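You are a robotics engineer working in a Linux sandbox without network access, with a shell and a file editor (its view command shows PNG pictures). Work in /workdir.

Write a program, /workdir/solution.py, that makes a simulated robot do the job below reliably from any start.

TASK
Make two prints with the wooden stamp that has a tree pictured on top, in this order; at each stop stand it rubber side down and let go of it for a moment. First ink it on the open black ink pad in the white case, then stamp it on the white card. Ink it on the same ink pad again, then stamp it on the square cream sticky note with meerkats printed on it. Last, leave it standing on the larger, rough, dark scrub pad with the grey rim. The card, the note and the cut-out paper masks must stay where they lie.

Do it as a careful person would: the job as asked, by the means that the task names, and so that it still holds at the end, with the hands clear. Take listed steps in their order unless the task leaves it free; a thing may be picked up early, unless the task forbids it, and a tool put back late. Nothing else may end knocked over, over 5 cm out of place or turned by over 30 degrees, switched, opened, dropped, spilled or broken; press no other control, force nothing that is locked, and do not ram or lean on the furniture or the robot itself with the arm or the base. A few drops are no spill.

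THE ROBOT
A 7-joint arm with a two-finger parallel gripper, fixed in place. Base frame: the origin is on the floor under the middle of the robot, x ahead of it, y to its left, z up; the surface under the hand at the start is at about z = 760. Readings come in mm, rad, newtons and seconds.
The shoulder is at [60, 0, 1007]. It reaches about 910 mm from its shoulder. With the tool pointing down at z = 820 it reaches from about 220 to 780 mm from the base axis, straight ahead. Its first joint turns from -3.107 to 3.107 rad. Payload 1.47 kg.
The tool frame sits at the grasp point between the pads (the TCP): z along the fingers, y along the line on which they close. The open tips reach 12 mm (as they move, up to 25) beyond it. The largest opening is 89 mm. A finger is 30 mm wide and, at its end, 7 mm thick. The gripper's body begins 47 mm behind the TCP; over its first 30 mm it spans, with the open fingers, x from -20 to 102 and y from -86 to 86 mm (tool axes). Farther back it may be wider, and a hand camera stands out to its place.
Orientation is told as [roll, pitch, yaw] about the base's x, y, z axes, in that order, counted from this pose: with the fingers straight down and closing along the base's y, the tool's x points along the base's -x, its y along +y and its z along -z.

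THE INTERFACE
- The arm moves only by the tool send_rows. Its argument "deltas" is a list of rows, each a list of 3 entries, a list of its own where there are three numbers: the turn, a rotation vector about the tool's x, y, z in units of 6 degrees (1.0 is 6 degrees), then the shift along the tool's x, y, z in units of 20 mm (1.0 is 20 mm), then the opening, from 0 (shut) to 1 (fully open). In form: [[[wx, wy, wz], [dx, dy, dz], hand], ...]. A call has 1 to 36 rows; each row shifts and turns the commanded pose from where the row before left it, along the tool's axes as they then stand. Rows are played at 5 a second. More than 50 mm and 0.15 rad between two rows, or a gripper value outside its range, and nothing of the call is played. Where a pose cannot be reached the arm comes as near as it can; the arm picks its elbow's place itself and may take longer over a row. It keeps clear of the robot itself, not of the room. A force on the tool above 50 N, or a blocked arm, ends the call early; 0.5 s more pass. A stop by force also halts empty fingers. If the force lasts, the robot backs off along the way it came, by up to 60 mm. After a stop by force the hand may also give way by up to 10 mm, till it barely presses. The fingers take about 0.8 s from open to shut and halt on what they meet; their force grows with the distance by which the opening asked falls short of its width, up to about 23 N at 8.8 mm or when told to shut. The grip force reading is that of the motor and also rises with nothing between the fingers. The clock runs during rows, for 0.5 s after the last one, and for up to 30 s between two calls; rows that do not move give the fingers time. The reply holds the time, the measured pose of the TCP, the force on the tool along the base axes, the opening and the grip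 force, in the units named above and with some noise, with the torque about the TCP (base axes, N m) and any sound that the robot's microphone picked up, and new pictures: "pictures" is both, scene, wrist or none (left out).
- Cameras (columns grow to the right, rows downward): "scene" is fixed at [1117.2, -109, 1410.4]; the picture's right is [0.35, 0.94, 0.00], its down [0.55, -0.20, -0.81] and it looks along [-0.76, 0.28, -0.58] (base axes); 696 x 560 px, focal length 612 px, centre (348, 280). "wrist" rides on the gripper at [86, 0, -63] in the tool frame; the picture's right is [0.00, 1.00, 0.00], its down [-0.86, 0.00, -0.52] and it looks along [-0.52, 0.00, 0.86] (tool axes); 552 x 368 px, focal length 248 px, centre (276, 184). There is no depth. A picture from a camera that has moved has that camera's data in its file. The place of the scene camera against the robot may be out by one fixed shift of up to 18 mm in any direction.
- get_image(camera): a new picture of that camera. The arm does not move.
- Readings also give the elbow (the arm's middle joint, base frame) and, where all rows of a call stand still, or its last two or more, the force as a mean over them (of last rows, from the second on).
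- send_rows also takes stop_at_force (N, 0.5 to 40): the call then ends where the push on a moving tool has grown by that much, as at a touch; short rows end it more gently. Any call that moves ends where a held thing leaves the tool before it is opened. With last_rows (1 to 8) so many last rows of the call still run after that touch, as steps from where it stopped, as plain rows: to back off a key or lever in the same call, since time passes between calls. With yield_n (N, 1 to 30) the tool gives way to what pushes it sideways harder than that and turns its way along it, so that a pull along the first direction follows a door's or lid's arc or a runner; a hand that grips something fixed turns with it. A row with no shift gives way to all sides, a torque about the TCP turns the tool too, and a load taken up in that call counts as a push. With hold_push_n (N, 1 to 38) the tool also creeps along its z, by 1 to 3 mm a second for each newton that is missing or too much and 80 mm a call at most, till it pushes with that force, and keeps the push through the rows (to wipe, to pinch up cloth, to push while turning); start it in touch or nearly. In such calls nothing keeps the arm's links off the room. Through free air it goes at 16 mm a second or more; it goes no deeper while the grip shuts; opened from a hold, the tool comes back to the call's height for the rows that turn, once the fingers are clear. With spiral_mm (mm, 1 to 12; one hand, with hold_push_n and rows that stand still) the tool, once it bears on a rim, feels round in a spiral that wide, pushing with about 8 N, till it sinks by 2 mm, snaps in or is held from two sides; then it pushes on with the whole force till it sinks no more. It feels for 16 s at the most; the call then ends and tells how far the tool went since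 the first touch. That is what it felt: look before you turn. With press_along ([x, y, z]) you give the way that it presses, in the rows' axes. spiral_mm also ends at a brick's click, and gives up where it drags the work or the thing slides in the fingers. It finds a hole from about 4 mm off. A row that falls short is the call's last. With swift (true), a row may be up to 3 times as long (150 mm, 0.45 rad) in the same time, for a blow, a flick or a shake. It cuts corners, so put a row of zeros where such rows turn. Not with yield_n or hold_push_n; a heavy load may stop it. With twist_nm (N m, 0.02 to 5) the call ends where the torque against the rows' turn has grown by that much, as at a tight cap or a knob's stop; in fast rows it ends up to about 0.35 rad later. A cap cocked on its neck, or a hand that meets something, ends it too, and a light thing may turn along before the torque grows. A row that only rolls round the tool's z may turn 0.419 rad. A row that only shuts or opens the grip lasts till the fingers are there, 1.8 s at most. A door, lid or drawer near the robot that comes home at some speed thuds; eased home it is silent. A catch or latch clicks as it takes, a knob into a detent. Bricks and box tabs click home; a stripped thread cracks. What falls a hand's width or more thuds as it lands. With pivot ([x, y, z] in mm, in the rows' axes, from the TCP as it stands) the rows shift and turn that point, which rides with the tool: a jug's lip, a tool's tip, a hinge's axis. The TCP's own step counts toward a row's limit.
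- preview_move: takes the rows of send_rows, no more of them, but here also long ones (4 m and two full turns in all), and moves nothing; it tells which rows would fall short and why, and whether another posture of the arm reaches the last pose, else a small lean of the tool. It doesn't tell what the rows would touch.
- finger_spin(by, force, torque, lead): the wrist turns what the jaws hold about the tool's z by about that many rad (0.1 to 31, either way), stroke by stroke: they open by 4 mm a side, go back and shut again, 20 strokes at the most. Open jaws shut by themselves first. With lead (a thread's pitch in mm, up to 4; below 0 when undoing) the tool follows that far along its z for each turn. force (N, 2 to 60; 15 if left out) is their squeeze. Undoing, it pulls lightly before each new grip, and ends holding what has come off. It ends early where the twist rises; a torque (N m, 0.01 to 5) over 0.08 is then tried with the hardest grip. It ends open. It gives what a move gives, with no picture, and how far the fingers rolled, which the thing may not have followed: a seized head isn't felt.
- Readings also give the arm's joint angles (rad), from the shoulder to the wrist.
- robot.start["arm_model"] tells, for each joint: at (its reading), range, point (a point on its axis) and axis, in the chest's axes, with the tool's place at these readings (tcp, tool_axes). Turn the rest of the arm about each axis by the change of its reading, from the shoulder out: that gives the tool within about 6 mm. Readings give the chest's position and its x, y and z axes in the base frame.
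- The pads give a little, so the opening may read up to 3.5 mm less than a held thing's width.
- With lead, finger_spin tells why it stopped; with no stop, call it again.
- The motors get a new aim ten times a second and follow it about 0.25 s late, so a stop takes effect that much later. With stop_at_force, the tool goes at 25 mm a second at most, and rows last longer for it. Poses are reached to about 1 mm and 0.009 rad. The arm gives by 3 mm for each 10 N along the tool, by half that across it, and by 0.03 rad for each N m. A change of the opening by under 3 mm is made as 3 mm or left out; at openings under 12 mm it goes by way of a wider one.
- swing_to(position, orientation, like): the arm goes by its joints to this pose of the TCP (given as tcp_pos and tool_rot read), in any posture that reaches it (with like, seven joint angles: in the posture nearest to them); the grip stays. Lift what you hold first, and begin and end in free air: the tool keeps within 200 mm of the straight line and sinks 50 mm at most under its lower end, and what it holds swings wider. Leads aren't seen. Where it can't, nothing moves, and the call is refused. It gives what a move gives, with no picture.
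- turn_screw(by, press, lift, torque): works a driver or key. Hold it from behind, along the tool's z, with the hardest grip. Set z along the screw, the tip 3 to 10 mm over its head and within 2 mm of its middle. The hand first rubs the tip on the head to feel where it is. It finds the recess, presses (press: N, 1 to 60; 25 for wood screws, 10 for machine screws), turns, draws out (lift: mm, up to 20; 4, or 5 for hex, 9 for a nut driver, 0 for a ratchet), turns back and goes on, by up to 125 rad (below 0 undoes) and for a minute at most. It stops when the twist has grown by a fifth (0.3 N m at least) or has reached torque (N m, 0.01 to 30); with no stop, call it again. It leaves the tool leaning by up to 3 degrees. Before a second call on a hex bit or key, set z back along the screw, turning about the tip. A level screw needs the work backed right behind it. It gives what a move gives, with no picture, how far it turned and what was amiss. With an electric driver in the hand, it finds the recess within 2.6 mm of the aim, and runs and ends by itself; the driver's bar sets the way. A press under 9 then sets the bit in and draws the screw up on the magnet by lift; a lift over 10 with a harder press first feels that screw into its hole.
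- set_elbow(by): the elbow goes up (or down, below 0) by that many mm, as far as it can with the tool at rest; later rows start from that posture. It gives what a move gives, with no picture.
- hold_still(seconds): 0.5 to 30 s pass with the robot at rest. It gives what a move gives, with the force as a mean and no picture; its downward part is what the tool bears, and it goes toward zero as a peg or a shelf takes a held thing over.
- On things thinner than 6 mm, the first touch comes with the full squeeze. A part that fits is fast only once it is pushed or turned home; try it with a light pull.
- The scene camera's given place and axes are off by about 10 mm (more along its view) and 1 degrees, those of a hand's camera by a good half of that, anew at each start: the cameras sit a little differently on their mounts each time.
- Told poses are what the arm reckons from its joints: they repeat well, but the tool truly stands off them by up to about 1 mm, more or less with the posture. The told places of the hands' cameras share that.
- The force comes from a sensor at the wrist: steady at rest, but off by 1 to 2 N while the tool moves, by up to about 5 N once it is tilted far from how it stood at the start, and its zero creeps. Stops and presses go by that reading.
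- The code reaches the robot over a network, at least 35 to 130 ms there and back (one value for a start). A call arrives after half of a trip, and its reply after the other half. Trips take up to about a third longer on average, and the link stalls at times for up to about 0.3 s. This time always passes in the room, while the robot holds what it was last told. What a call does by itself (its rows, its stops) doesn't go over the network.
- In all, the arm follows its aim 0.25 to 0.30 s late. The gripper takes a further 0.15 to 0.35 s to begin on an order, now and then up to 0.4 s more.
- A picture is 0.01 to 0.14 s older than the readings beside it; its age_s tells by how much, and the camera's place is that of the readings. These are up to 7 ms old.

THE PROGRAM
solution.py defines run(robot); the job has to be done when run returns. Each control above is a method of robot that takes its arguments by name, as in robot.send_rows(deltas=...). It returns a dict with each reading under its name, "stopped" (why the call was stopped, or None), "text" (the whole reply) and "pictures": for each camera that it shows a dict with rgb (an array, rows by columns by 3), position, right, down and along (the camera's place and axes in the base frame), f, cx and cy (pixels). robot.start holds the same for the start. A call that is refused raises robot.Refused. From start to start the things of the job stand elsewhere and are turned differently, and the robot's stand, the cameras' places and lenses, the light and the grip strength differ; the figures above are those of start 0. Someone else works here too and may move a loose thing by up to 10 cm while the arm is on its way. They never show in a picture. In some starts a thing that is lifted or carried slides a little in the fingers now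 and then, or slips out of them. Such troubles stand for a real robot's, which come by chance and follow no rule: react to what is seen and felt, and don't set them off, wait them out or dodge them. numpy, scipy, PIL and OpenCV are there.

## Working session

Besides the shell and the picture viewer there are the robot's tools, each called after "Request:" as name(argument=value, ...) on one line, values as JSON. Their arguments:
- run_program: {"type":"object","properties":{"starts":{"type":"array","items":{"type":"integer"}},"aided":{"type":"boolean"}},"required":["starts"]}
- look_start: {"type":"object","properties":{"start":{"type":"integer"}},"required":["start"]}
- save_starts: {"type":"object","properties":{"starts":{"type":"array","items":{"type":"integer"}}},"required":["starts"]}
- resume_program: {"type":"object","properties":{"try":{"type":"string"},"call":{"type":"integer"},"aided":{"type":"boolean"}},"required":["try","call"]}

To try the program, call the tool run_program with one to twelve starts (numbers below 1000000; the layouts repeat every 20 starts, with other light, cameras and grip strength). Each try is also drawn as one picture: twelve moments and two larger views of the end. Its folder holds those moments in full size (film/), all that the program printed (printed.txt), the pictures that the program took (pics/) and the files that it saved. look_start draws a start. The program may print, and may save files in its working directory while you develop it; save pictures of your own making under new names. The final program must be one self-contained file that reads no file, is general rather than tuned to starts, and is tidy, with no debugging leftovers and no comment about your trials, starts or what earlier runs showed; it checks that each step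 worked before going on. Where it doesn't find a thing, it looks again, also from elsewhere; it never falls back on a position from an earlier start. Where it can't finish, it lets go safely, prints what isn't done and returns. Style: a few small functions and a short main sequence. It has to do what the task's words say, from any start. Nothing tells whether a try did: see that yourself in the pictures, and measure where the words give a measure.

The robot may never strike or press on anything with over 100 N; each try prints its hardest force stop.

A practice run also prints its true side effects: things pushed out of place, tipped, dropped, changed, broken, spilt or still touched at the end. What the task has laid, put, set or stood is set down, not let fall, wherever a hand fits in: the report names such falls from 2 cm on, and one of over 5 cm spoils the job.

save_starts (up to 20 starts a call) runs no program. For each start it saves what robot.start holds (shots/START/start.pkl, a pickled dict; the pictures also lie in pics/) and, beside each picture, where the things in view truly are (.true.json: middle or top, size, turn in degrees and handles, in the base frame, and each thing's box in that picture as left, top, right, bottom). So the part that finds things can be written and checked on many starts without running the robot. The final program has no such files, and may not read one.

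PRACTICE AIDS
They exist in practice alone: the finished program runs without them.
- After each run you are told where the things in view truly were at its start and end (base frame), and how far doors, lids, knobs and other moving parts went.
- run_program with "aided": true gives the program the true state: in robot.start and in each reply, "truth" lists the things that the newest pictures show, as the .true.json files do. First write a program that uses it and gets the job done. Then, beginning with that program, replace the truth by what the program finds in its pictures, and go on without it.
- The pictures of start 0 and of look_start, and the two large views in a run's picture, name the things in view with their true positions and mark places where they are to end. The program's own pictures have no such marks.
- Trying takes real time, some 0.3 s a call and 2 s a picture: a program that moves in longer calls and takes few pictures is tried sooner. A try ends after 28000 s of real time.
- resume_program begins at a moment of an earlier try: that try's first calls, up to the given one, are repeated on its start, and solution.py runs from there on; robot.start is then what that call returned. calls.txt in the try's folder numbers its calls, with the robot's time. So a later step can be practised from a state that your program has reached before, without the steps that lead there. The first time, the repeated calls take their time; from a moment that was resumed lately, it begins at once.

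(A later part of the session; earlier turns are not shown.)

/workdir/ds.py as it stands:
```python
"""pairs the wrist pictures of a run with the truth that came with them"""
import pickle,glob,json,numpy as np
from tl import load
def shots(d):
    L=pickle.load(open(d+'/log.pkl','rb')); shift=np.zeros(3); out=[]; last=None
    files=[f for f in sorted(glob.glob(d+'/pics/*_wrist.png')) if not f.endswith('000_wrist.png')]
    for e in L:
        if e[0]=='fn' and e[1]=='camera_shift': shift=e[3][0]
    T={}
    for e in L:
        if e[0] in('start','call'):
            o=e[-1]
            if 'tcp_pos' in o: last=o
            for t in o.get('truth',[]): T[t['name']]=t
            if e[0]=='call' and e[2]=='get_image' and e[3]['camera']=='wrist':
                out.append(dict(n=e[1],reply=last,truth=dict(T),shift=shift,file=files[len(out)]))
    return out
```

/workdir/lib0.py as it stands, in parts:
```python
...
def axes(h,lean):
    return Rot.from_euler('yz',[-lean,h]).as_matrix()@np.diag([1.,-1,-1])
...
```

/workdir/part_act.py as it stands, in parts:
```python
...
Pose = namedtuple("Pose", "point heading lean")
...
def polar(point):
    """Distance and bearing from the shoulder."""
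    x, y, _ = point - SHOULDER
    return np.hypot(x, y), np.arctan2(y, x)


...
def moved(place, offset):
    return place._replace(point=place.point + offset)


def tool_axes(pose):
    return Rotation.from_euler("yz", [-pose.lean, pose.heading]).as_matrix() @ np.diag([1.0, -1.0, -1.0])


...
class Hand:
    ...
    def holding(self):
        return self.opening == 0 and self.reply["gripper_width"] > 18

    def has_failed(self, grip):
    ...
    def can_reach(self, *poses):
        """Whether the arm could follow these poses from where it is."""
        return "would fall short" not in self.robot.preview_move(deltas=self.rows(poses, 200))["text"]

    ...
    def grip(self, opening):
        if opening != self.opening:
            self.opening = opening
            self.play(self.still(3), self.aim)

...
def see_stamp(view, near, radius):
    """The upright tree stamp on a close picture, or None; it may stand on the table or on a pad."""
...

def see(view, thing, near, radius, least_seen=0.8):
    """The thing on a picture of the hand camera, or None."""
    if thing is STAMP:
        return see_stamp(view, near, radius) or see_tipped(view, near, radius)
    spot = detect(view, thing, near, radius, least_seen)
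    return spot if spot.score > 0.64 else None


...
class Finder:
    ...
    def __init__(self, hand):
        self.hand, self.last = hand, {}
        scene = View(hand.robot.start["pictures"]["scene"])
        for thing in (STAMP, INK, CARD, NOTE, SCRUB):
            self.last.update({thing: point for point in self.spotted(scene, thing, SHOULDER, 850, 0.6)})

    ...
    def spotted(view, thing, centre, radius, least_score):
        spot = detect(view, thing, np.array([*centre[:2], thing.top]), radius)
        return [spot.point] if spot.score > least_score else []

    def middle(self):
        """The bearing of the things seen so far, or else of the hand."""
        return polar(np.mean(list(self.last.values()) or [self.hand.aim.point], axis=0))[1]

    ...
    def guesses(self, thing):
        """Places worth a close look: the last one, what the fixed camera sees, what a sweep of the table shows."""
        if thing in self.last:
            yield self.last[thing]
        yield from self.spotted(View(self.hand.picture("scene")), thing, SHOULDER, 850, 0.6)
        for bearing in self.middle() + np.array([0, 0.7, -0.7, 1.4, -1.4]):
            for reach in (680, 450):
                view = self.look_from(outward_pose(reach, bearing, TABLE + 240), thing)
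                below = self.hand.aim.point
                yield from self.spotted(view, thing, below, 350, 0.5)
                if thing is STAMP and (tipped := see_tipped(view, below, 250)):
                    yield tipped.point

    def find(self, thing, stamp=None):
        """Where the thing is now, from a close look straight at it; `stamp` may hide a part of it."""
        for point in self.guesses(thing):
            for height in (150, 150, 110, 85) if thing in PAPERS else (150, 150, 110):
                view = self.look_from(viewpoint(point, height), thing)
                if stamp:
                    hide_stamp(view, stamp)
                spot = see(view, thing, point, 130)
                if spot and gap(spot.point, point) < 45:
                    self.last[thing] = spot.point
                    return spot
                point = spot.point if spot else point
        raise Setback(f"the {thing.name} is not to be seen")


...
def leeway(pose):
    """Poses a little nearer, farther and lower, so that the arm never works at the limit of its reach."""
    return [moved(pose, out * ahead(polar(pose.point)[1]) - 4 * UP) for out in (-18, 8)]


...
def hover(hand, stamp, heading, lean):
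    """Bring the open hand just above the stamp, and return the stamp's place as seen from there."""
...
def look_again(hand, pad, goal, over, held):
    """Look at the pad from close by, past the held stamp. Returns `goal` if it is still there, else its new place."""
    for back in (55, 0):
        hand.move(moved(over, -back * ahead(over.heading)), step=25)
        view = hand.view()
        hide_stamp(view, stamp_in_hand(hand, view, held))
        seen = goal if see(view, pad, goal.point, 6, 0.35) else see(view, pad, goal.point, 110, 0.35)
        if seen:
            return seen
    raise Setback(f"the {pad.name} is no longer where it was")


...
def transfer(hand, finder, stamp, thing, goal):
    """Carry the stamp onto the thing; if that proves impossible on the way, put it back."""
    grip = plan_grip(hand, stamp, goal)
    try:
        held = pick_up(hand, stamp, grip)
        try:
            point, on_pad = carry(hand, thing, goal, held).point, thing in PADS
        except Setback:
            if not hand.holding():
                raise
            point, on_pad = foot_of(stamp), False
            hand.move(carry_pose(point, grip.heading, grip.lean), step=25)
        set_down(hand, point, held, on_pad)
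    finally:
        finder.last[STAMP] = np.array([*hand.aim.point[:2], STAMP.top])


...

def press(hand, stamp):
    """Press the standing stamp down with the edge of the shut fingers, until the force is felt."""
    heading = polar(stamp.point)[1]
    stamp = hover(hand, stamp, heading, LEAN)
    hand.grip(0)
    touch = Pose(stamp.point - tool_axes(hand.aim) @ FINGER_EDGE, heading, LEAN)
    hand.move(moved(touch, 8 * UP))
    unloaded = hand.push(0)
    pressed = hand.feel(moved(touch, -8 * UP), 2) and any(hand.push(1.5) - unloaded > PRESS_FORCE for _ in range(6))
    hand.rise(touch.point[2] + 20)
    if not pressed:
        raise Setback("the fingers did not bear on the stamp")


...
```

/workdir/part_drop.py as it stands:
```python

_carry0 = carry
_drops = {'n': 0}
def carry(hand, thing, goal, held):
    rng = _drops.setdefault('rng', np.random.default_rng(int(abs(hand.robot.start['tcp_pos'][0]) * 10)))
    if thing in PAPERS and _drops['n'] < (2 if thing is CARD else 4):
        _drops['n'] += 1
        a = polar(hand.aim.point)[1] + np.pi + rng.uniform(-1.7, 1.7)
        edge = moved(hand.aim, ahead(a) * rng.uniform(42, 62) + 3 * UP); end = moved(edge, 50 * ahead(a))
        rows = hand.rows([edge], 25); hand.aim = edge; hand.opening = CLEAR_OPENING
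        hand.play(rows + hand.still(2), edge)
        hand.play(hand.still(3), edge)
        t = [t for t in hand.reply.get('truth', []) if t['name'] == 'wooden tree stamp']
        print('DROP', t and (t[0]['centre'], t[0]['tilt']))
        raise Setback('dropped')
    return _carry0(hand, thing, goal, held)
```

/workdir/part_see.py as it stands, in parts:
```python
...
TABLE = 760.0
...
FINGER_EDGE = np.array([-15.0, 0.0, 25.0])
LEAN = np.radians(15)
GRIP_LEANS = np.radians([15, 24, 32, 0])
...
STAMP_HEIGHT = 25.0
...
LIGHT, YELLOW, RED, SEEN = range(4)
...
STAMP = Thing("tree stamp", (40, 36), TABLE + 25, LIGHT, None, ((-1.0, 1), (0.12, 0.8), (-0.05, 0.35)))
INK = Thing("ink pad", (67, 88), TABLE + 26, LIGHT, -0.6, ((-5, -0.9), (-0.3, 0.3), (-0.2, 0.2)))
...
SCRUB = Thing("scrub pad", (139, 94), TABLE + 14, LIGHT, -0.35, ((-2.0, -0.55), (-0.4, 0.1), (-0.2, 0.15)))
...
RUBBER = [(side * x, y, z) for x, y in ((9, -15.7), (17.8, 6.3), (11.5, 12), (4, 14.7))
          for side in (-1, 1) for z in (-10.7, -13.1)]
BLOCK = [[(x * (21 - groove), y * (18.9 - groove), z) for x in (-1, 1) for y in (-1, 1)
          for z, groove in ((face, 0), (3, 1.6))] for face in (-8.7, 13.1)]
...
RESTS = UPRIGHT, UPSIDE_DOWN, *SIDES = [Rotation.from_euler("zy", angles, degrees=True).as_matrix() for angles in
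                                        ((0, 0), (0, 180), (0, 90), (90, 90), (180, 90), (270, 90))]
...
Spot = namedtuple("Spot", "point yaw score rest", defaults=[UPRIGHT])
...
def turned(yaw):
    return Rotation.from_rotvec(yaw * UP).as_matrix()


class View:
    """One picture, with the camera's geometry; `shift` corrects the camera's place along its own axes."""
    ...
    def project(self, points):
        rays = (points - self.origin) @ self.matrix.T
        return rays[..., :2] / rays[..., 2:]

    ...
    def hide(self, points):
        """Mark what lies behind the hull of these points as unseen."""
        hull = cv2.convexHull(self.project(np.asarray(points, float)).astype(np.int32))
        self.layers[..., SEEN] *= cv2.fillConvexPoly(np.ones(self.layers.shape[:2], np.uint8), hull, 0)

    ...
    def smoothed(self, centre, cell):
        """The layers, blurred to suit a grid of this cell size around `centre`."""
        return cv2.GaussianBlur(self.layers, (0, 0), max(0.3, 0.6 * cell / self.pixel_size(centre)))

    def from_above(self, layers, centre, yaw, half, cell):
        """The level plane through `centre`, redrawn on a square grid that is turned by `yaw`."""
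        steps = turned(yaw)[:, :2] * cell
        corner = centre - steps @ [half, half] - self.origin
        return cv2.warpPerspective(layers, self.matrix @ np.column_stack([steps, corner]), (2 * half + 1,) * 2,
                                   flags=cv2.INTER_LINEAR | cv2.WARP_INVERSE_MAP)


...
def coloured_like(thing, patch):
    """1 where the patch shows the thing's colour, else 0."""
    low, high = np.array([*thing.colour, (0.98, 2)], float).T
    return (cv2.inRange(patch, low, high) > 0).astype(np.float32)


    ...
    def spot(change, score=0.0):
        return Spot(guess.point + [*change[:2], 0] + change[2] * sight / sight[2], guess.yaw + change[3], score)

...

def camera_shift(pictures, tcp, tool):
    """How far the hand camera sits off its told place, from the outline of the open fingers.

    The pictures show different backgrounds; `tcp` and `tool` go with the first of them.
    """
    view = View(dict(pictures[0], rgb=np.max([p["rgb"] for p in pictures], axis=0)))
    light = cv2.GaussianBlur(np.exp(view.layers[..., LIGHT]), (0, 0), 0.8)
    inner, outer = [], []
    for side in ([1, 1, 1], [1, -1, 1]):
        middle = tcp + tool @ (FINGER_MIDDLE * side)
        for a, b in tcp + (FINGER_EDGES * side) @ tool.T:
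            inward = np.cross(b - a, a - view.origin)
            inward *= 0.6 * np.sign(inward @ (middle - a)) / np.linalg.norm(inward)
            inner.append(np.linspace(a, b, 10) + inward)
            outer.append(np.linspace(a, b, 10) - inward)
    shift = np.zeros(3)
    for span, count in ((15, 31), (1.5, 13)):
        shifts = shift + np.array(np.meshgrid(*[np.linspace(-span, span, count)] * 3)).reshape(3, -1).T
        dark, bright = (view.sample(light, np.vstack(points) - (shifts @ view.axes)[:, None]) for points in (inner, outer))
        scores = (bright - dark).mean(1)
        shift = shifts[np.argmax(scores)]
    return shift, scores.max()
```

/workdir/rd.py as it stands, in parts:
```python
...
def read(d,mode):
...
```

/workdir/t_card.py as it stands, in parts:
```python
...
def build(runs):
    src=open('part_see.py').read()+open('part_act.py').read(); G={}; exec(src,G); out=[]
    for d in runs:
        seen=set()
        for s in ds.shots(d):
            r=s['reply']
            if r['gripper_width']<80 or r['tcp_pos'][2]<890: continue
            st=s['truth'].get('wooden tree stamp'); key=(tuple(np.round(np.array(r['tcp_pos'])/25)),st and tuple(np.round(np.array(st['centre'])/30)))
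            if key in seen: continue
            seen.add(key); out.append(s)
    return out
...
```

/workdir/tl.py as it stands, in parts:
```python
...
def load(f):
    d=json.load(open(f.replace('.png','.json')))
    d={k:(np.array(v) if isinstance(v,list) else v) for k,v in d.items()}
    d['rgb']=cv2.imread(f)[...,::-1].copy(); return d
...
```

View /workdir/v/b.png

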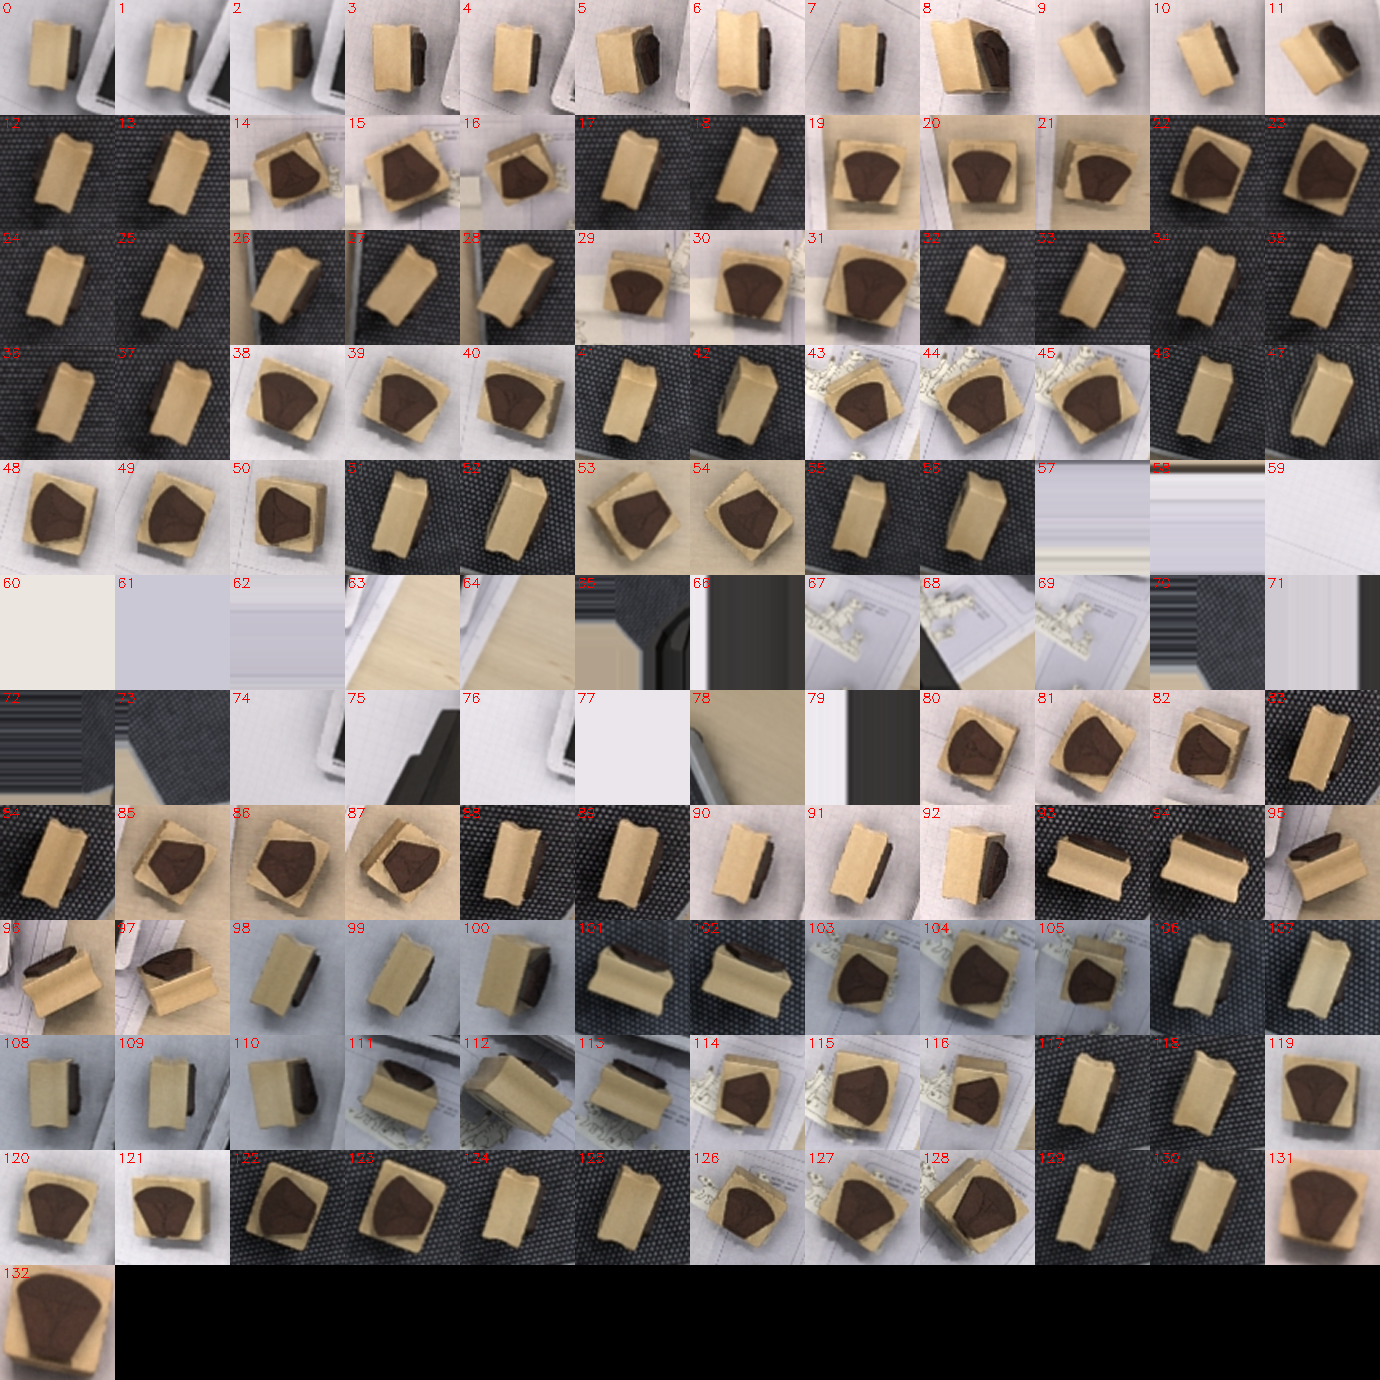

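```bash
cd /workdir && sed -i "s|files=\[f for f in sorted(glob.glob(d+'/pics/\*_wrist.png')) if not f.endswith('000_wrist.png')\]|files=sorted(glob.glob(d+'/pics/*_wrist.png'),key=lambda f:int(f.split('/')[-1].split('_')[0]))[1:]|" ds.py && python mkds.py && cat > tip2.py <<'E'
from part_see import *
P=dict(w=0.0,sat=0.8,ry=1.0,rr=1.0,wr=0.35,gate=0,wy=1.0)
def body_drawing(eye, axes, cell):
    side, fine = 2 * int(36 / cell) + 1, 4
    canvas = np.zeros((side * fine, side * fine, 3), np.float32)
    parts = [(RUBBER, (1, 0, 0))] + [(half, (0, 1, 0)) for half in BLOCK]
    for corners, colour in parts[::1 if eye @ axes[:, 2] > -8 else -1]:
        rays = np.array(corners) @ axes.T - eye
        flat = (eye - rays * eye[2] / rays[:, 2:])[:, :2]
        cv2.fillConvexPoly(canvas, cv2.convexHull(((flat / cell + side / 2) * fine).astype(np.int32)), colour)
    return cv2.split(cv2.resize(canvas, (side, side), interpolation=cv2.INTER_AREA))[:2]
def body_matches(view, centre, radius, cell, rests, yaws):
    patch = view.from_above(view.smoothed(centre, cell), centre, 0, int((radius + 36) / cell), cell)
    layers, wooden = cv2.split(patch), coloured_like(STAMP, patch)
    for rest, yaw in product(rests, yaws):
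        rubber, wood = body_drawing(view.origin - centre, turned(yaw) @ rest, cell)
        scores = (P['wy']*cv2.matchTemplate(layers[YELLOW], wood + P['ry']*rubber, cv2.TM_CCOEFF_NORMED)
                  + cv2.matchTemplate(layers[RED], P['wr']*wood + P['rr']*rubber, cv2.TM_CCOEFF_NORMED))
        if P['w'] or P['gate']:
            dark = np.clip(cv2.matchTemplate(layers[LIGHT], wood / wood.sum() - rubber / (rubber.sum()+1e-3), cv2.TM_CCORR)/P['sat'],0,1) if rubber.sum()*cell**2>15 else 0.5
            scores = scores + P['w']*dark
            if P['gate']: scores = scores*(1-P['gate']+P['gate']*dark)
        scores /= 1+P['wy']+P['w']
        scores *= np.minimum(cv2.matchTemplate(wooden, wood, cv2.TM_CCORR) / wood.sum() / 0.7, 1)
        _, score, _, at = cv2.minMaxLoc(scores)
        yield Spot(centre + np.append((np.array(at) - len(scores) // 2) * cell, 0), yaw, score, rest)
def see_lying(view, near, radius):
    best = lambda spots: max(spots, key=lambda spot: spot.score)
    rough = best(body_matches(view, np.array([*near[:2], STAMP.top]), radius, 2.0, RESTS, np.radians(range(0, 360, 15))))
    yaws = rough.yaw + np.radians([quarter + trim for quarter in range(0, 360, 90) for trim in range(-10, 11, 5)])
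    sight, spots = rough.point - view.origin, []
    for ground, rest in product((TABLE + 1, SCRUB.top, INK.top), RESTS):
        rise = ground + abs(rest[2]) @ [*STAMP.size, STAMP_HEIGHT] / 2 - rough.point[2]
        spots += body_matches(view, rough.point + rise * sight / sight[2], 14, 1.0, [rest], yaws)
    return best(spots)
E
cat > t_tip2.py <<'E'
import sys,time,pickle,glob,numpy as np,tipview,ds,cv2
from multiprocessing import Pool
from tl import load
import tip2 as M
cv2.setNumThreads(1)
np.set_printoptions(precision=2,suppress=True,linewidth=200)
D=[d for d in tipview.load(['runs/018_start16']+[f'runs/019_start{s}' for s in (5,42,14,8,13,27)]) if not d.get('scene')]; D=[d for i,d in enumerate(D) if not 48<=i<57]
D=[d for d in D if d['R'][2,2]<.5][::2]
N=pickle.load(open('v/new_tipped.pkl','rb'))
hard=[d for d in N if tuple(d['truth']['centre'][:2])==(475.,475.)]
D+=N[::2]+hard
F=[]
for s in ds.shots('runs/021_start21'):
    tcp=np.array(s['reply']['tcp_pos'])
    if tcp[1]<30 and s['reply']['gripper_width']>80 and s['n']>600 and len(F)<7:
        tool=M.Rotation.from_euler('xyz',s['reply']['tool_rot']).as_matrix()@M.FINGERS_DOWN
        for c in ((875,30),(875,-125),(875,-250)):
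            if abs(c[1]-tcp[1])<160: F.append(dict(pic=load(s['file']),shift=s['shift'],frame=(tcp,tool),near=np.array([*c,785.]),fp=1))
D+=F
def view_of(d):
    view=M.View(d['pic'],d['shift']); tcp,tool=d['frame']; half=44.4; tip=15
    finger=np.array([(x, half + y, z) for x in (-18, 19) for y, z in ((-1, tip), (11, tip), (-1, -35), (32, -35))])
    for side in (1,-1): view.hide(tcp+(finger*[1,side,1])@tool.T)
    return view
def one(a):
    i,P=a; d=D[i]; M.P.update(P)
    l=M.see_lying(view_of(d),d['near'],70 if d.get('fp') else 110)
    if d.get('fp'): return i,l.score*(l.rest is not M.UPRIGHT),0,0,0,0,1
    ax=M.turned(l.yaw)@l.rest; e=l.point-d['truth']['centre']
    up=np.degrees(np.arccos(np.clip(ax[:,2]@d['R'][:,2],-1,1))) if 'R' in d else abs(np.degrees(np.arccos(ax[2,2]))-d['truth']['tilt'])
    return i,l.score,*e,up,0
if __name__=='__main__':
  with Pool() as pool:
    for P in [eval('dict(%s)'%a) for a in sys.argv[1:]]:
        t=time.time(); r=np.array(pool.map(one,[(i,dict(M.P,**P)) for i in range(len(D))])); tp=r[r[:,6]==0]
        lat=np.hypot(tp[:,2],tp[:,3]); ok=lat<15; good=ok&(tp[:,5]<30)
        print(P,'n',len(tp),'good',good.sum(),'bad',tp[~good,0].astype(int).tolist(),'low',np.sort(tp[good,1])[:8],'med',np.median(tp[:,1]).round(2),'lat95/max',np.percentile(lat[ok],[95,100]),'hi/lo',(tp[ok,4]>8).sum(),(tp[ok,4]<-8).sum(),'\n   hard',tp[-len(hard):,1],'FP',np.sort(r[r[:,6]==1,1])[::-1][:6],round(time.time()-t),flush=True)
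E
timeout 570 python t_tip2.py "w=0" "w=1,sat=1.0" "w=0.5,sat=1.0,ry=0.5" "gate=0.5,sat=0.8,ry=0.5,rr=0.7"
```

```text
133
{'w': 0} n 142 good 135 bad [96, 97, 112, 113, 124, 132, 138] low [0.61 0.69 0.69 0.7  0.74 0.74 0.78 0.79] med 0.91 lat95/max [3.73 5.15] hi/lo 0 7 
   hard [0.7  0.69 0.61] FP [0.8  0.74 0.74 0.73 0.73 0.73] 69
{'w': 1, 'sat': 1.0} n 142 good 134 bad [21, 27, 96, 97, 112, 124, 132, 138] low [0.66 0.67 0.68 0.68 0.71 0.71 0.71 0.72] med 0.89 lat95/max [4.12 5.99] hi/lo 0 27 
   hard [0.8  0.79 0.74] FP [0.71 0.67 0.65 0.65 0.63 0.6 ] 98
{'w': 0.5, 'sat': 1.0, 'ry': 0.5} n 142 good 134 bad [21, 96, 97, 112, 113, 124, 132, 138] low [0.65 0.67 0.67 0.67 0.68 0.69 0.71 0.71] med 0.88 lat95/max [4.01 5.68] hi/lo 0 21 
   hard [0.77 0.77 0.69] FP [0.66 0.66 0.64 0.63 0.63 0.63] 100
{'gate': 0.5, 'sat': 0.8, 'ry': 0.5, 'rr': 0.7} n 142 good 133 bad [0, 21, 27, 96, 112, 113, 124, 132, 138] low [0.49 0.53 0.53 0.53 0.54 0.57 0.58 0.58] med 0.87 lat95/max [ 4.7  11.08] hi/lo 1 16 
   hard [0.71 0.7  0.62] FP [0.6  0.56 0.54 0.53 0.5  0.5 ] 82/workdir/t_tip2.py:30: RuntimeWarning: invalid value encountered in arccos
  up=np.degrees(np.arccos(np.clip(ax[:,2]@d['R'][:,2],-1,1))) if 'R' in d else abs(np.degrees(np.arccos(ax[2,2]))-d['truth']['tilt'])
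/workdir/t_tip2.py:30: RuntimeWarning: invalid value encountered in arccos
  up=np.degrees(np.arccos(np.clip(ax[:,2]@d['R'][:,2],-1,1))) if 'R' in d else abs(np.degrees(np.arccos(ax[2,2]))-d['truth']['tilt'])
```

```bash
cd /workdir && sed -i 's/np.arccos(ax\[2,2\])/np.arccos(np.clip(ax[2,2],-1,1))/' t_tip2.py && cat > t_tip3.py <<'E'
from t_tip2 import *
T=[]
for i in map(int,sys.argv[2:]):
    d=D[i]; r=one((i,eval('dict(%s)'%sys.argv[1]))); print(np.array(r),d['truth']['centre'],d['truth']['tilt'],d['run'])
    v=view_of(d); u=v.project(np.array(d['truth']['centre']))
    a=cv2.getRectSubPix(np.ascontiguousarray(np.asarray(d['pic']['rgb'])[...,::-1]),(100,100),tuple(map(float,u)))
    T.append(cv2.resize(a,None,fx=1.5,fy=1.5,interpolation=cv2.INTER_CUBIC))
cv2.imwrite('v/b.png',np.hstack(T))
E
python t_tip3.py w=0.5,sat=1.0 21 27 96 97 112 113 124 132 138
```

```text
[ 21.     0.85  -2.58   1.03   0.   177.03   0.  ] [431.0, 483.0, 792.0] 90 runs/019_start42
[27.    0.74  2.46 -0.24  1.    3.76  0.  ] [555.0, 116.0, 780.0] 90 runs/019_start14
[96.    0.94  1.76 -1.02 -1.5   0.    0.  ] [665.0, 294.0, 775.0] 180 runs/020_start38
[97.    0.92  1.76 -1.69 -1.5   0.    0.  ] [665.0, 294.0, 775.0] 180 runs/020_start38
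[112.     0.94  -0.75  -0.97  -1.5    0.     0.  ] [673.0, 320.0, 775.0] 180 runs/021_start22
[113.     0.92  -0.34  -1.72  -1.5    0.     0.  ] [673.0, 320.0, 775.0] 180 runs/021_start22
[124.     0.95   0.91  -0.02  -2.5    2.     0.  ] [576.0, 229.0, 776.0] 178 runs/021_start27
[132.     0.94   0.93   0.98  -1.5    0.     0.  ] [718.0, 328.0, 775.0] 180 runs/021_start33
[138.     0.89  -0.44   0.21  -1.5    0.     0.  ] [714.0, 328.0, 775.0] 180 runs/017_start42
```

View /workdir/v/b.png

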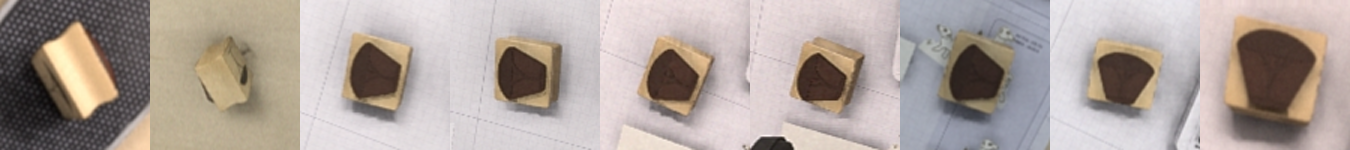

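```bash
cd /workdir && timeout 575 python t_tip2.py "ry=0.5" "ry=0.0,rr=0.8" "ry=0.3,rr=0.7,wr=0.4" "ry=0.5,w=0.25,sat=0.7" "ry=0.7,w=0.3,sat=0.5,wy=0.7" "ry=0.5,w=0.3,sat=1.2,wr=0.5" 2>&1
```

```text
{'ry': 0.5} n 142 good 142 bad [] low [0.62 0.7  0.71 0.71 0.71 0.72 0.74 0.74] med 0.89 lat95/max [3.69 6.5 ] hi/lo 0 10 
   hard [0.72 0.71 0.62] FP [0.73 0.7  0.7  0.68 0.68 0.67] 57
{'ry': 0.0, 'rr': 0.8} n 142 good 129 bad [2, 9, 10, 23, 36, 37, 38, 45, 50, 52, 63, 64, 104] low [0.58 0.61 0.61 0.62 0.63 0.63 0.63 0.67] med 0.85 lat95/max [ 5.38 10.93] hi/lo 9 12 
   hard [0.71 0.7  0.62] FP [0.69 0.68 0.68 0.63 0.63 0.62] 59
{'ry': 0.3, 'rr': 0.7, 'wr': 0.4} n 142 good 140 bad [45, 64] low [0.6  0.62 0.63 0.63 0.63 0.65 0.68 0.69] med 0.86 lat95/max [3.52 6.5 ] hi/lo 0 11 
   hard [0.71 0.7  0.62] FP [0.69 0.69 0.69 0.64 0.64 0.64] 57
{'ry': 0.5, 'w': 0.25, 'sat': 0.7} n 142 good 142 bad [] low [0.66 0.7  0.71 0.72 0.72 0.73 0.74 0.74] med 0.9 lat95/max [3.87 5.68] hi/lo 0 13 
   hard [0.75 0.74 0.66] FP [0.7  0.69 0.69 0.68 0.68 0.67] 78
{'ry': 0.7, 'w': 0.3, 'sat': 0.5, 'wy': 0.7} n 142 good 142 bad [] low [0.68 0.75 0.76 0.76 0.76 0.77 0.79 0.79] med 0.91 lat95/max [3.87 5.68] hi/lo 0 13 
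   hard [0.76 0.76 0.68] FP [0.74 0.74 0.74 0.74 0.74 0.71] 74
{'ry': 0.5, 'w': 0.3, 'sat': 1.2, 'wr': 0.5} n 142 good 141 bad [21] low [0.62 0.65 0.65 0.66 0.66 0.67 0.68 0.69] med 0.86 lat95/max [3.99 6.5 ] hi/lo 0 16 
   hard [0.74 0.73 0.65] FP [0.65 0.64 0.63 0.63 0.62 0.62] 73
```

```bash
cd /workdir && cat > t_tipfp2.py <<'E'
import sys,glob,numpy as np,ds,cv2
from tl import load
from multiprocessing import Pool
import tip2 as M
cv2.setNumThreads(1)
SH=[]
for r in sorted(glob.glob('runs/017_*'))+sorted(glob.glob('runs/021_*')):
    sh=[s for s in ds.shots(r) if s['reply']['gripper_width']>80 and s['reply']['tcp_pos'][2]>860 and s['reply']['tcp_pos'][1]>60]
    SH+=sh[::3] if len(sh)<40 else sh[::9]
def one(a):
    i,P=a; M.P.update(P)
    s=SH[i]; v=M.View(load(s['file']),s['shift']); tcp=np.array(s['reply']['tcp_pos'])
    tool=M.Rotation.from_euler('xyz',s['reply']['tool_rot']).as_matrix()@M.FINGERS_DOWN
    finger=np.array([(x, 44.4 + y, z) for x in (-18, 19) for y, z in ((-1, 15), (11, 15), (-1, -35), (32, -35))])
    for side in (1,-1): v.hide(tcp+(finger*[1,side,1])@tool.T)
    t=s['truth'].get('wooden tree stamp')
    if t: 
        box=np.array([(x,y,z) for x in(-30,30) for y in(-30,30) for z in(-20,20)])+t['centre']
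        if ((box-v.origin)@v.axes[2]).min()>20: v.hide(box)
    l=M.see_lying(v,tcp+30*tool[:,0],170)
    return i,l.score*(l.rest is not M.UPRIGHT),*l.point
if __name__=='__main__':
  with Pool() as p:
    for P in [eval('dict(%s)'%a) for a in sys.argv[1:]]:
        o=np.array(p.map(one,[(i,dict(M.P,**P)) for i in range(len(SH))])); o=o[np.argsort(-o[:,1])]
        print(P,len(o),np.percentile(o[:,1],[50,90,100]).round(2))
        for x in o[:5]: print('  ',SH[int(x[0])]['file'],x[1].round(2),x[2:5].round(),flush=True)
E
timeout 575 python t_tipfp2.py "w=0" "ry=0.7,w=0.3,sat=0.5,wy=0.7" "ry=0.7"
```

```text
{'w': 0} 157 [0.51 0.65 0.72]
   runs/017_start6/pics/109_wrist.png 0.72 [471. 295. 804.]
   runs/017_start6/pics/061_wrist.png 0.71 [469. 280. 792.]
   runs/021_start22/pics/003_wrist.png 0.7 [517. 506. 779.]
   runs/017_start13/pics/153_wrist.png 0.67 [823. 386. 779.]
   runs/021_start21/pics/902_wrist.png 0.66 [825. 411. 804.]
{'ry': 0.7, 'w': 0.3, 'sat': 0.5, 'wy': 0.7} 157 [0.  0.6 0.7]
   runs/017_start6/pics/109_wrist.png 0.7 [472. 293. 804.]
   runs/017_start6/pics/061_wrist.png 0.69 [471. 280. 792.]
   runs/021_start22/pics/003_wrist.png 0.67 [523. 483. 806.]
   runs/021_start21/pics/206_wrist.png 0.66 [864.  42. 779.]
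   runs/017_start6/pics/278_wrist.png 0.65 [433. 264. 804.]
{'ry': 0.7} 157 [0.51 0.65 0.72]
   runs/017_start6/pics/109_wrist.png 0.72 [471. 295. 804.]
   runs/017_start6/pics/061_wrist.png 0.71 [469. 280. 792.]
   runs/021_start22/pics/003_wrist.png 0.7 [517. 506. 779.]
   runs/017_start13/pics/153_wrist.png 0.67 [823. 387. 779.]
   runs/021_start33/pics/521_wrist.png 0.67 [819. 369. 804.]
```

```bash
cd /workdir && python - <<'E'
s=open('part_see.py').read()
a=s.index('def body_drawing'); b=s.index('def camera_shift')
s=s[:a]+'''def body_drawing(eye, axes, cell):
    """Where rubber and where wood would show of a stamp with these axes, seen from `eye` on its level plane."""
    side, fine = 2 * int(36 / cell) + 1, 4
    canvas = np.zeros((side * fine, side * fine, 2), np.float32)
    parts = [(RUBBER, (1, 0))] + [(half, (0, 1)) for half in BLOCK]
    for corners, material in parts[::1 if eye @ axes[:, 2] > -8 else -1]:
        rays = np.array(corners) @ axes.T - eye
        flat = (eye - rays * eye[2] / rays[:, 2:])[:, :2]
        cv2.fillConvexPoly(canvas, cv2.convexHull(((flat / cell + side / 2) * fine).astype(np.int32)), material)
    return cv2.split(cv2.resize(canvas, (side, side), interpolation=cv2.INTER_AREA))


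def body_matches(view, centre, radius, cell, rests, yaws):
    """For each rest and yaw, the best place around `centre` for yellow wood with dark red rubber."""
    patch = view.from_above(view.smoothed(centre, cell), centre, 0, int((radius + 36) / cell), cell)
    layers, wooden = cv2.split(patch), coloured_like(STAMP, patch)
    for rest, yaw in product(rests, yaws):
        rubber, wood = body_drawing(view.origin - centre, turned(yaw) @ rest, cell)
        yellow = cv2.matchTemplate(layers[YELLOW], wood + 0.7 * rubber, cv2.TM_CCOEFF_NORMED)
        red = cv2.matchTemplate(layers[RED], 0.35 * wood + rubber, cv2.TM_CCOEFF_NORMED)
        darker = 0.25
        if rubber.sum() * cell ** 2 > 15:
            darker = cv2.matchTemplate(layers[LIGHT], wood / wood.sum() - rubber / rubber.sum(), cv2.TM_CCORR)
        scores = 0.35 * yellow + 0.5 * red + 0.3 * np.clip(darker, 0, 0.5, dtype=np.float32)
        scores *= np.minimum(cv2.matchTemplate(wooden, wood / wood.sum(), cv2.TM_CCORR) / 0.7, 1)
        _, score, _, at = cv2.minMaxLoc(scores)
        yield Spot(centre + np.append((np.array(at) - len(scores) // 2) * cell, 0), yaw, score, rest)


def see_tipped(view, near, radius):
    """A stamp that lies on its side or back, on the table or on a pad; or None."""
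    best = lambda spots: max(spots, key=lambda spot: spot.score)
    rough = best(body_matches(view, near, radius, 2.0, RESTS, np.radians(range(0, 360, 15))))
    yaws = rough.yaw + np.radians([quarter + trim for quarter in range(0, 360, 90) for trim in range(-10, 11, 5)])
    sight, spots = rough.point - view.origin, []
    for ground, rest in product((TABLE + 1, SCRUB.top, INK.top), RESTS):
        rise = ground + abs(rest[2]) @ [*STAMP.size, STAMP_HEIGHT] / 2 - rough.point[2]
        spots += body_matches(view, rough.point + rise * sight / sight[2], 14, 1.0, [rest], yaws)
    stamp = best(spots)
    return stamp if stamp.score > 0.745 and stamp.rest is not UPRIGHT else None


'''+s[b:]
open('part_see.py','w').write(s)

s=open('part_act.py').read()
s=s.replace('''        return self.opening == 0 and self.reply["gripper_width"] > 18
''','''        return self.opening == 0 and self.reply["gripper_width"] > 18 and "left the tool" not in self.reply["text"]
''')
s=s.replace('''def see(view, thing, near, radius, least_seen=0.8):
    """The thing on a picture of the hand camera, or None."""
    if thing is STAMP:
        return see_stamp(view, near, radius) or see_tipped(view, near, radius)
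''','''def see_face(view, thing, near, radius, least_seen=0.8):
    """A pad or a paper on a close picture, or None."""
''')
s=s.replace('''        self.hand, self.last = hand, {}
''','''        self.hand, self.last, self.released = hand, {}, None
''')
s=s.replace('''    def middle(self):
''','''    def note_release(self):
        """The stamp has left the hand here, on purpose or not."""
        self.last[STAMP] = self.released = np.array([*self.hand.aim.point[:2], STAMP.top])

    def tipped(self, view):
        """The stamp, if it has tipped near where it left the hand; with its tree hidden, it is known by no more."""
        return None if self.released is None else see_tipped(view, self.released, 170)

    def middle(self):
''')
s=s.replace('''                below = self.hand.aim.point
                yield from self.spotted(view, thing, below, 350, 0.5)
                if thing is STAMP and (tipped := see_tipped(view, below, 250)):
                    yield tipped.point
''','''                if thing is STAMP and (tipped := self.tipped(view)):
                    yield tipped.point
                yield from self.spotted(view, thing, self.hand.aim.point, 350, 0.5)
''')
s=s.replace('''                spot = see(view, thing, point, 130)
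''','''                if thing is STAMP:
                    spot = see_stamp(view, point, 130) or self.tipped(view)
                else:
                    spot = see_face(view, thing, point, 130)
''')
s=s.replace('''goal if see(view, pad, goal.point, 6, 0.35) else see(view, pad, goal.point, 110, 0.35)''','''goal if see_face(view, pad, goal.point, 6, 0.35) else see_face(view, pad, goal.point, 110, 0.35)''')
s=s.replace('''finder.last[STAMP] = np.array([*hand.aim.point[:2], STAMP.top])''','''finder.note_release()''')
open('part_act.py','w').write(s)
E
grep -n "see(" part_act.py; grep -n "note_release" part_act.py
cat > tip2.py <<'E'
from part_see import *
P={}
def see_lying(view,near,radius):
    return see_tipped(view,np.array([*near[:2],785.]),radius) or Spot(np.array(near,float)+500,0,0.0)
E
python t_tip2.py "w=0"; sed -n 500,520p /tmp/o21.txt >/dev/null; python rd.py c runs/021_start21 | sed -n '/^501 /,/^545 /p' | cut -c1-160 | head -40
```

```text
221:    def note_release(self):
417:        finder.note_release()
462:        finder.note_release()
{'w': 0} n 142 good 141 bad [141] low [0.75 0.76 0.76 0.76 0.77 0.79 0.79 0.79] med 0.91 lat95/max [3.82 5.68] hi/lo 0 13 
   hard [0.76 0.76 0.  ] FP [0. 0. 0. 0. 0. 0.] 74
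501 send_ 3 t 778.8 [744.4 267.1 935.9] F [ 0.3 -0.1 -0.4] w 58.0  
502 send_ 4 t 780.5 [783.4 282.1 853.8] F [ 0.5 -0.3 -0.3] w 58.0  
504 send_ 3 t 783.1 [783.4 282.4 854.1] F [ 0.4  0.  -0.1] w 0.0  
505 send_ 2 t 784.1 [788.7 285.5 846.6] F [ 0.3 -0.1 -0.7] w 0.0  
506 send_ 3 t 786.1 [789.2 285.7 847.5] F [ 0.5 -0.2 -0.2] w 57.6  
507 send_ 2 t 787.3 [787.1 284.7 870.9] F [ 0.3 -0.2 -0.4] w 57.6  
508 send_ 3 t 789.4 [787.2 284.7 870.8] F [ 0.5 -0.2 -0.4] w 88.6  
509 send_ 6 t 791.2 [745.1 267.9 958.4] F [ 0.3 -0.1 -0.2] w 88.6  
511 send_ 4 t 793.0 [744.2 268.8 936.6] F [ 0.4 -0.1 -0.3] w 88.6  
513 send_ 3 t 794.8 [744.2 268.9 936.8] F [ 0.4  0.  -0.2] w 57.6  
514 send_ 4 t 796.4 [784.2 282.5 854.5] F [ 0.6 -0.5 -0.2] w 57.6  
516 send_ 3 t 798.7 [784.1 282.4 854.1] F [ 0.2 -0.2 -0.5] w 0.0  
517 send_ 2 t 800.4 [790.7 284.6 849.4] F [ 0.4 -0.1 -0.1] w 0.0  
518 send_ 3 t 803.2 [790.5 284.9 848.1] F [ 0.4 -0.2 -0.5] w 57.6  
519 send_ 2 t 804.4 [788.4 284.6 868.1] F [ 0.3 -0.1 -0.3] w 57.6  
520 send_ 3 t 806.4 [788.5 284.6 868. ] F [ 0.3 -0.3 -0.5] w 88.9  
521 send_ 6 t 808.3 [743.7 268.5 955.5] F [ 0.4 -0.2 -0.4] w 88.9  
523 send_ 4 t 810.0 [743.8 269.  934. ] F [ 0.5 -0.1 -0.4] w 88.9  
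525 send_ 3 t 811.9 [743.9 269.  934.2] F [ 0.5 -0.1 -0.5] w 57.6  
526 send_ 4 t 813.5 [782.  283.3 852.3] F [ 0.6 -0.3 -0.6] w 57.6  
528 send_ 3 t 816.1 [781.7 283.2 851.6] F [ 0.4 -0.1 -0.3] w 0.0  
529 send_ 2 t 817.8 [790.8 287.2 841.9] F [ 0.3  0.  -0.5] w 0.0  
530 send_ 2 t 819.0 [790.8 287.2 841.8] F [ 0.4  0.  -0.4] w 0.0  
531 send_ 4 t 820.6 [790.8 287.1 841.8] F [ 0.3 -0.2 -0.3] w 0.0  
532 send_ 9 t 822.5 [790.8 286.6 838. ] F [0.3 0.  0.2] w 0.0 stopped in row 7: the force on the tool changed by as much as was asked; the commanded pos 
533 send_ 4 t 824.0 [790.2 286.1 837.9] F [ 0.3 -0.3  2.5] w 0.0  
534 send_ 4 t 825.4 [790.4 286.2 837.9] F [ 0.1 -0.3  3.6] w 0.0  
535 send_ 4 t 826.9 [790.6 286.3 837.9] F [-0.2 -0.3  4.6] w 0.0  
536 send_ 4 t 828.3 [791.1 286.4 837.9] F [-0.6 -0.6  6.3] w 0.0  
537 send_ 3 t 829.9 [788.9 286.5 856.1] F [ 0.2  0.  -0.4] w 0.0  
538 send_ 3 t 832.3 [789.  286.3 856.1] F [ 0.4 -0.1 -0.4] w 88.9  
539 send_ 2 t 833.5 [788.3 286.2 870.2] F [ 0.4 -0.1 -0.3] w 88.9  
540 send_ 2 t 834.8 [788.3 286.3 870. ] F [ 0.3 -0.1 -0.4] w 88.9  
541 send_ 6 t 836.6 [744.2 268.4 957.4] F [ 0.3 -0.2 -0.4] w 88.9  
543 send_ 9 t 839.3 [564.8 341.2 913.1] F [ 0.3 -0.1 -0.4] w 88.9  
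547 send_ 3 t 841.5 [564.8 341.3 913.1] F [ 0.4 -0.2 -0.3] w 58.0  
548 send_ 9 t 844.1 [782.7 283.2 854.6] F [ 0.4 -0.2 -0.1] w 58.0  
550 send_ 2 t 845.5 [780.6 283.2 842.4] F [ 0.3 -0.5 -0.3] w 58.0  
551 send_ 4 t 847.2 [782.1 283.  816.1] F [ 0.3 -0.2 -0.3] w 58.0  
552 send_ 3 t 849.0 [782.  282.9 816.5] F [ 0.2 -0.2 -0.1] w 40.3  
```

```bash
cd /workdir && python - <<'E'
s=open('part_act.py').read()
s=s.replace('''def press(hand, stamp):
    """Press the standing stamp down with the edge of the shut fingers, until the force is felt."""
    heading = polar(stamp.point)[1]
    stamp = hover(hand, stamp, heading, LEAN)
    hand.grip(0)
    touch = Pose(stamp.point - tool_axes(hand.aim) @ FINGER_EDGE, heading, LEAN)
''','''def touch_pose(stamp, heading, lean):
    """The hand with the lowest edge of its shut fingers on the middle of the stamp's top."""
    pose = Pose(stamp.point, heading, lean)
    return moved(pose, -tool_axes(pose) @ FINGER_EDGE)


def press(hand, stamp):
    """Press the standing stamp down with the shut fingers, until the force is felt."""
    heading = polar(stamp.point)[1]
    lean = next((lean for lean in GRIP_LEANS if hand.can_reach(*leeway(touch_pose(stamp, heading, lean)))), LEAN)
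    touch = touch_pose(hover(hand, stamp, heading, lean), heading, lean)
    hand.grip(0)
''')
open('part_act.py','w').write(s)
E
cat part_see.py part_act.py part_drop.py part_dev.py > solution.py; python -c "import solution"
```

```text
(no output)
```

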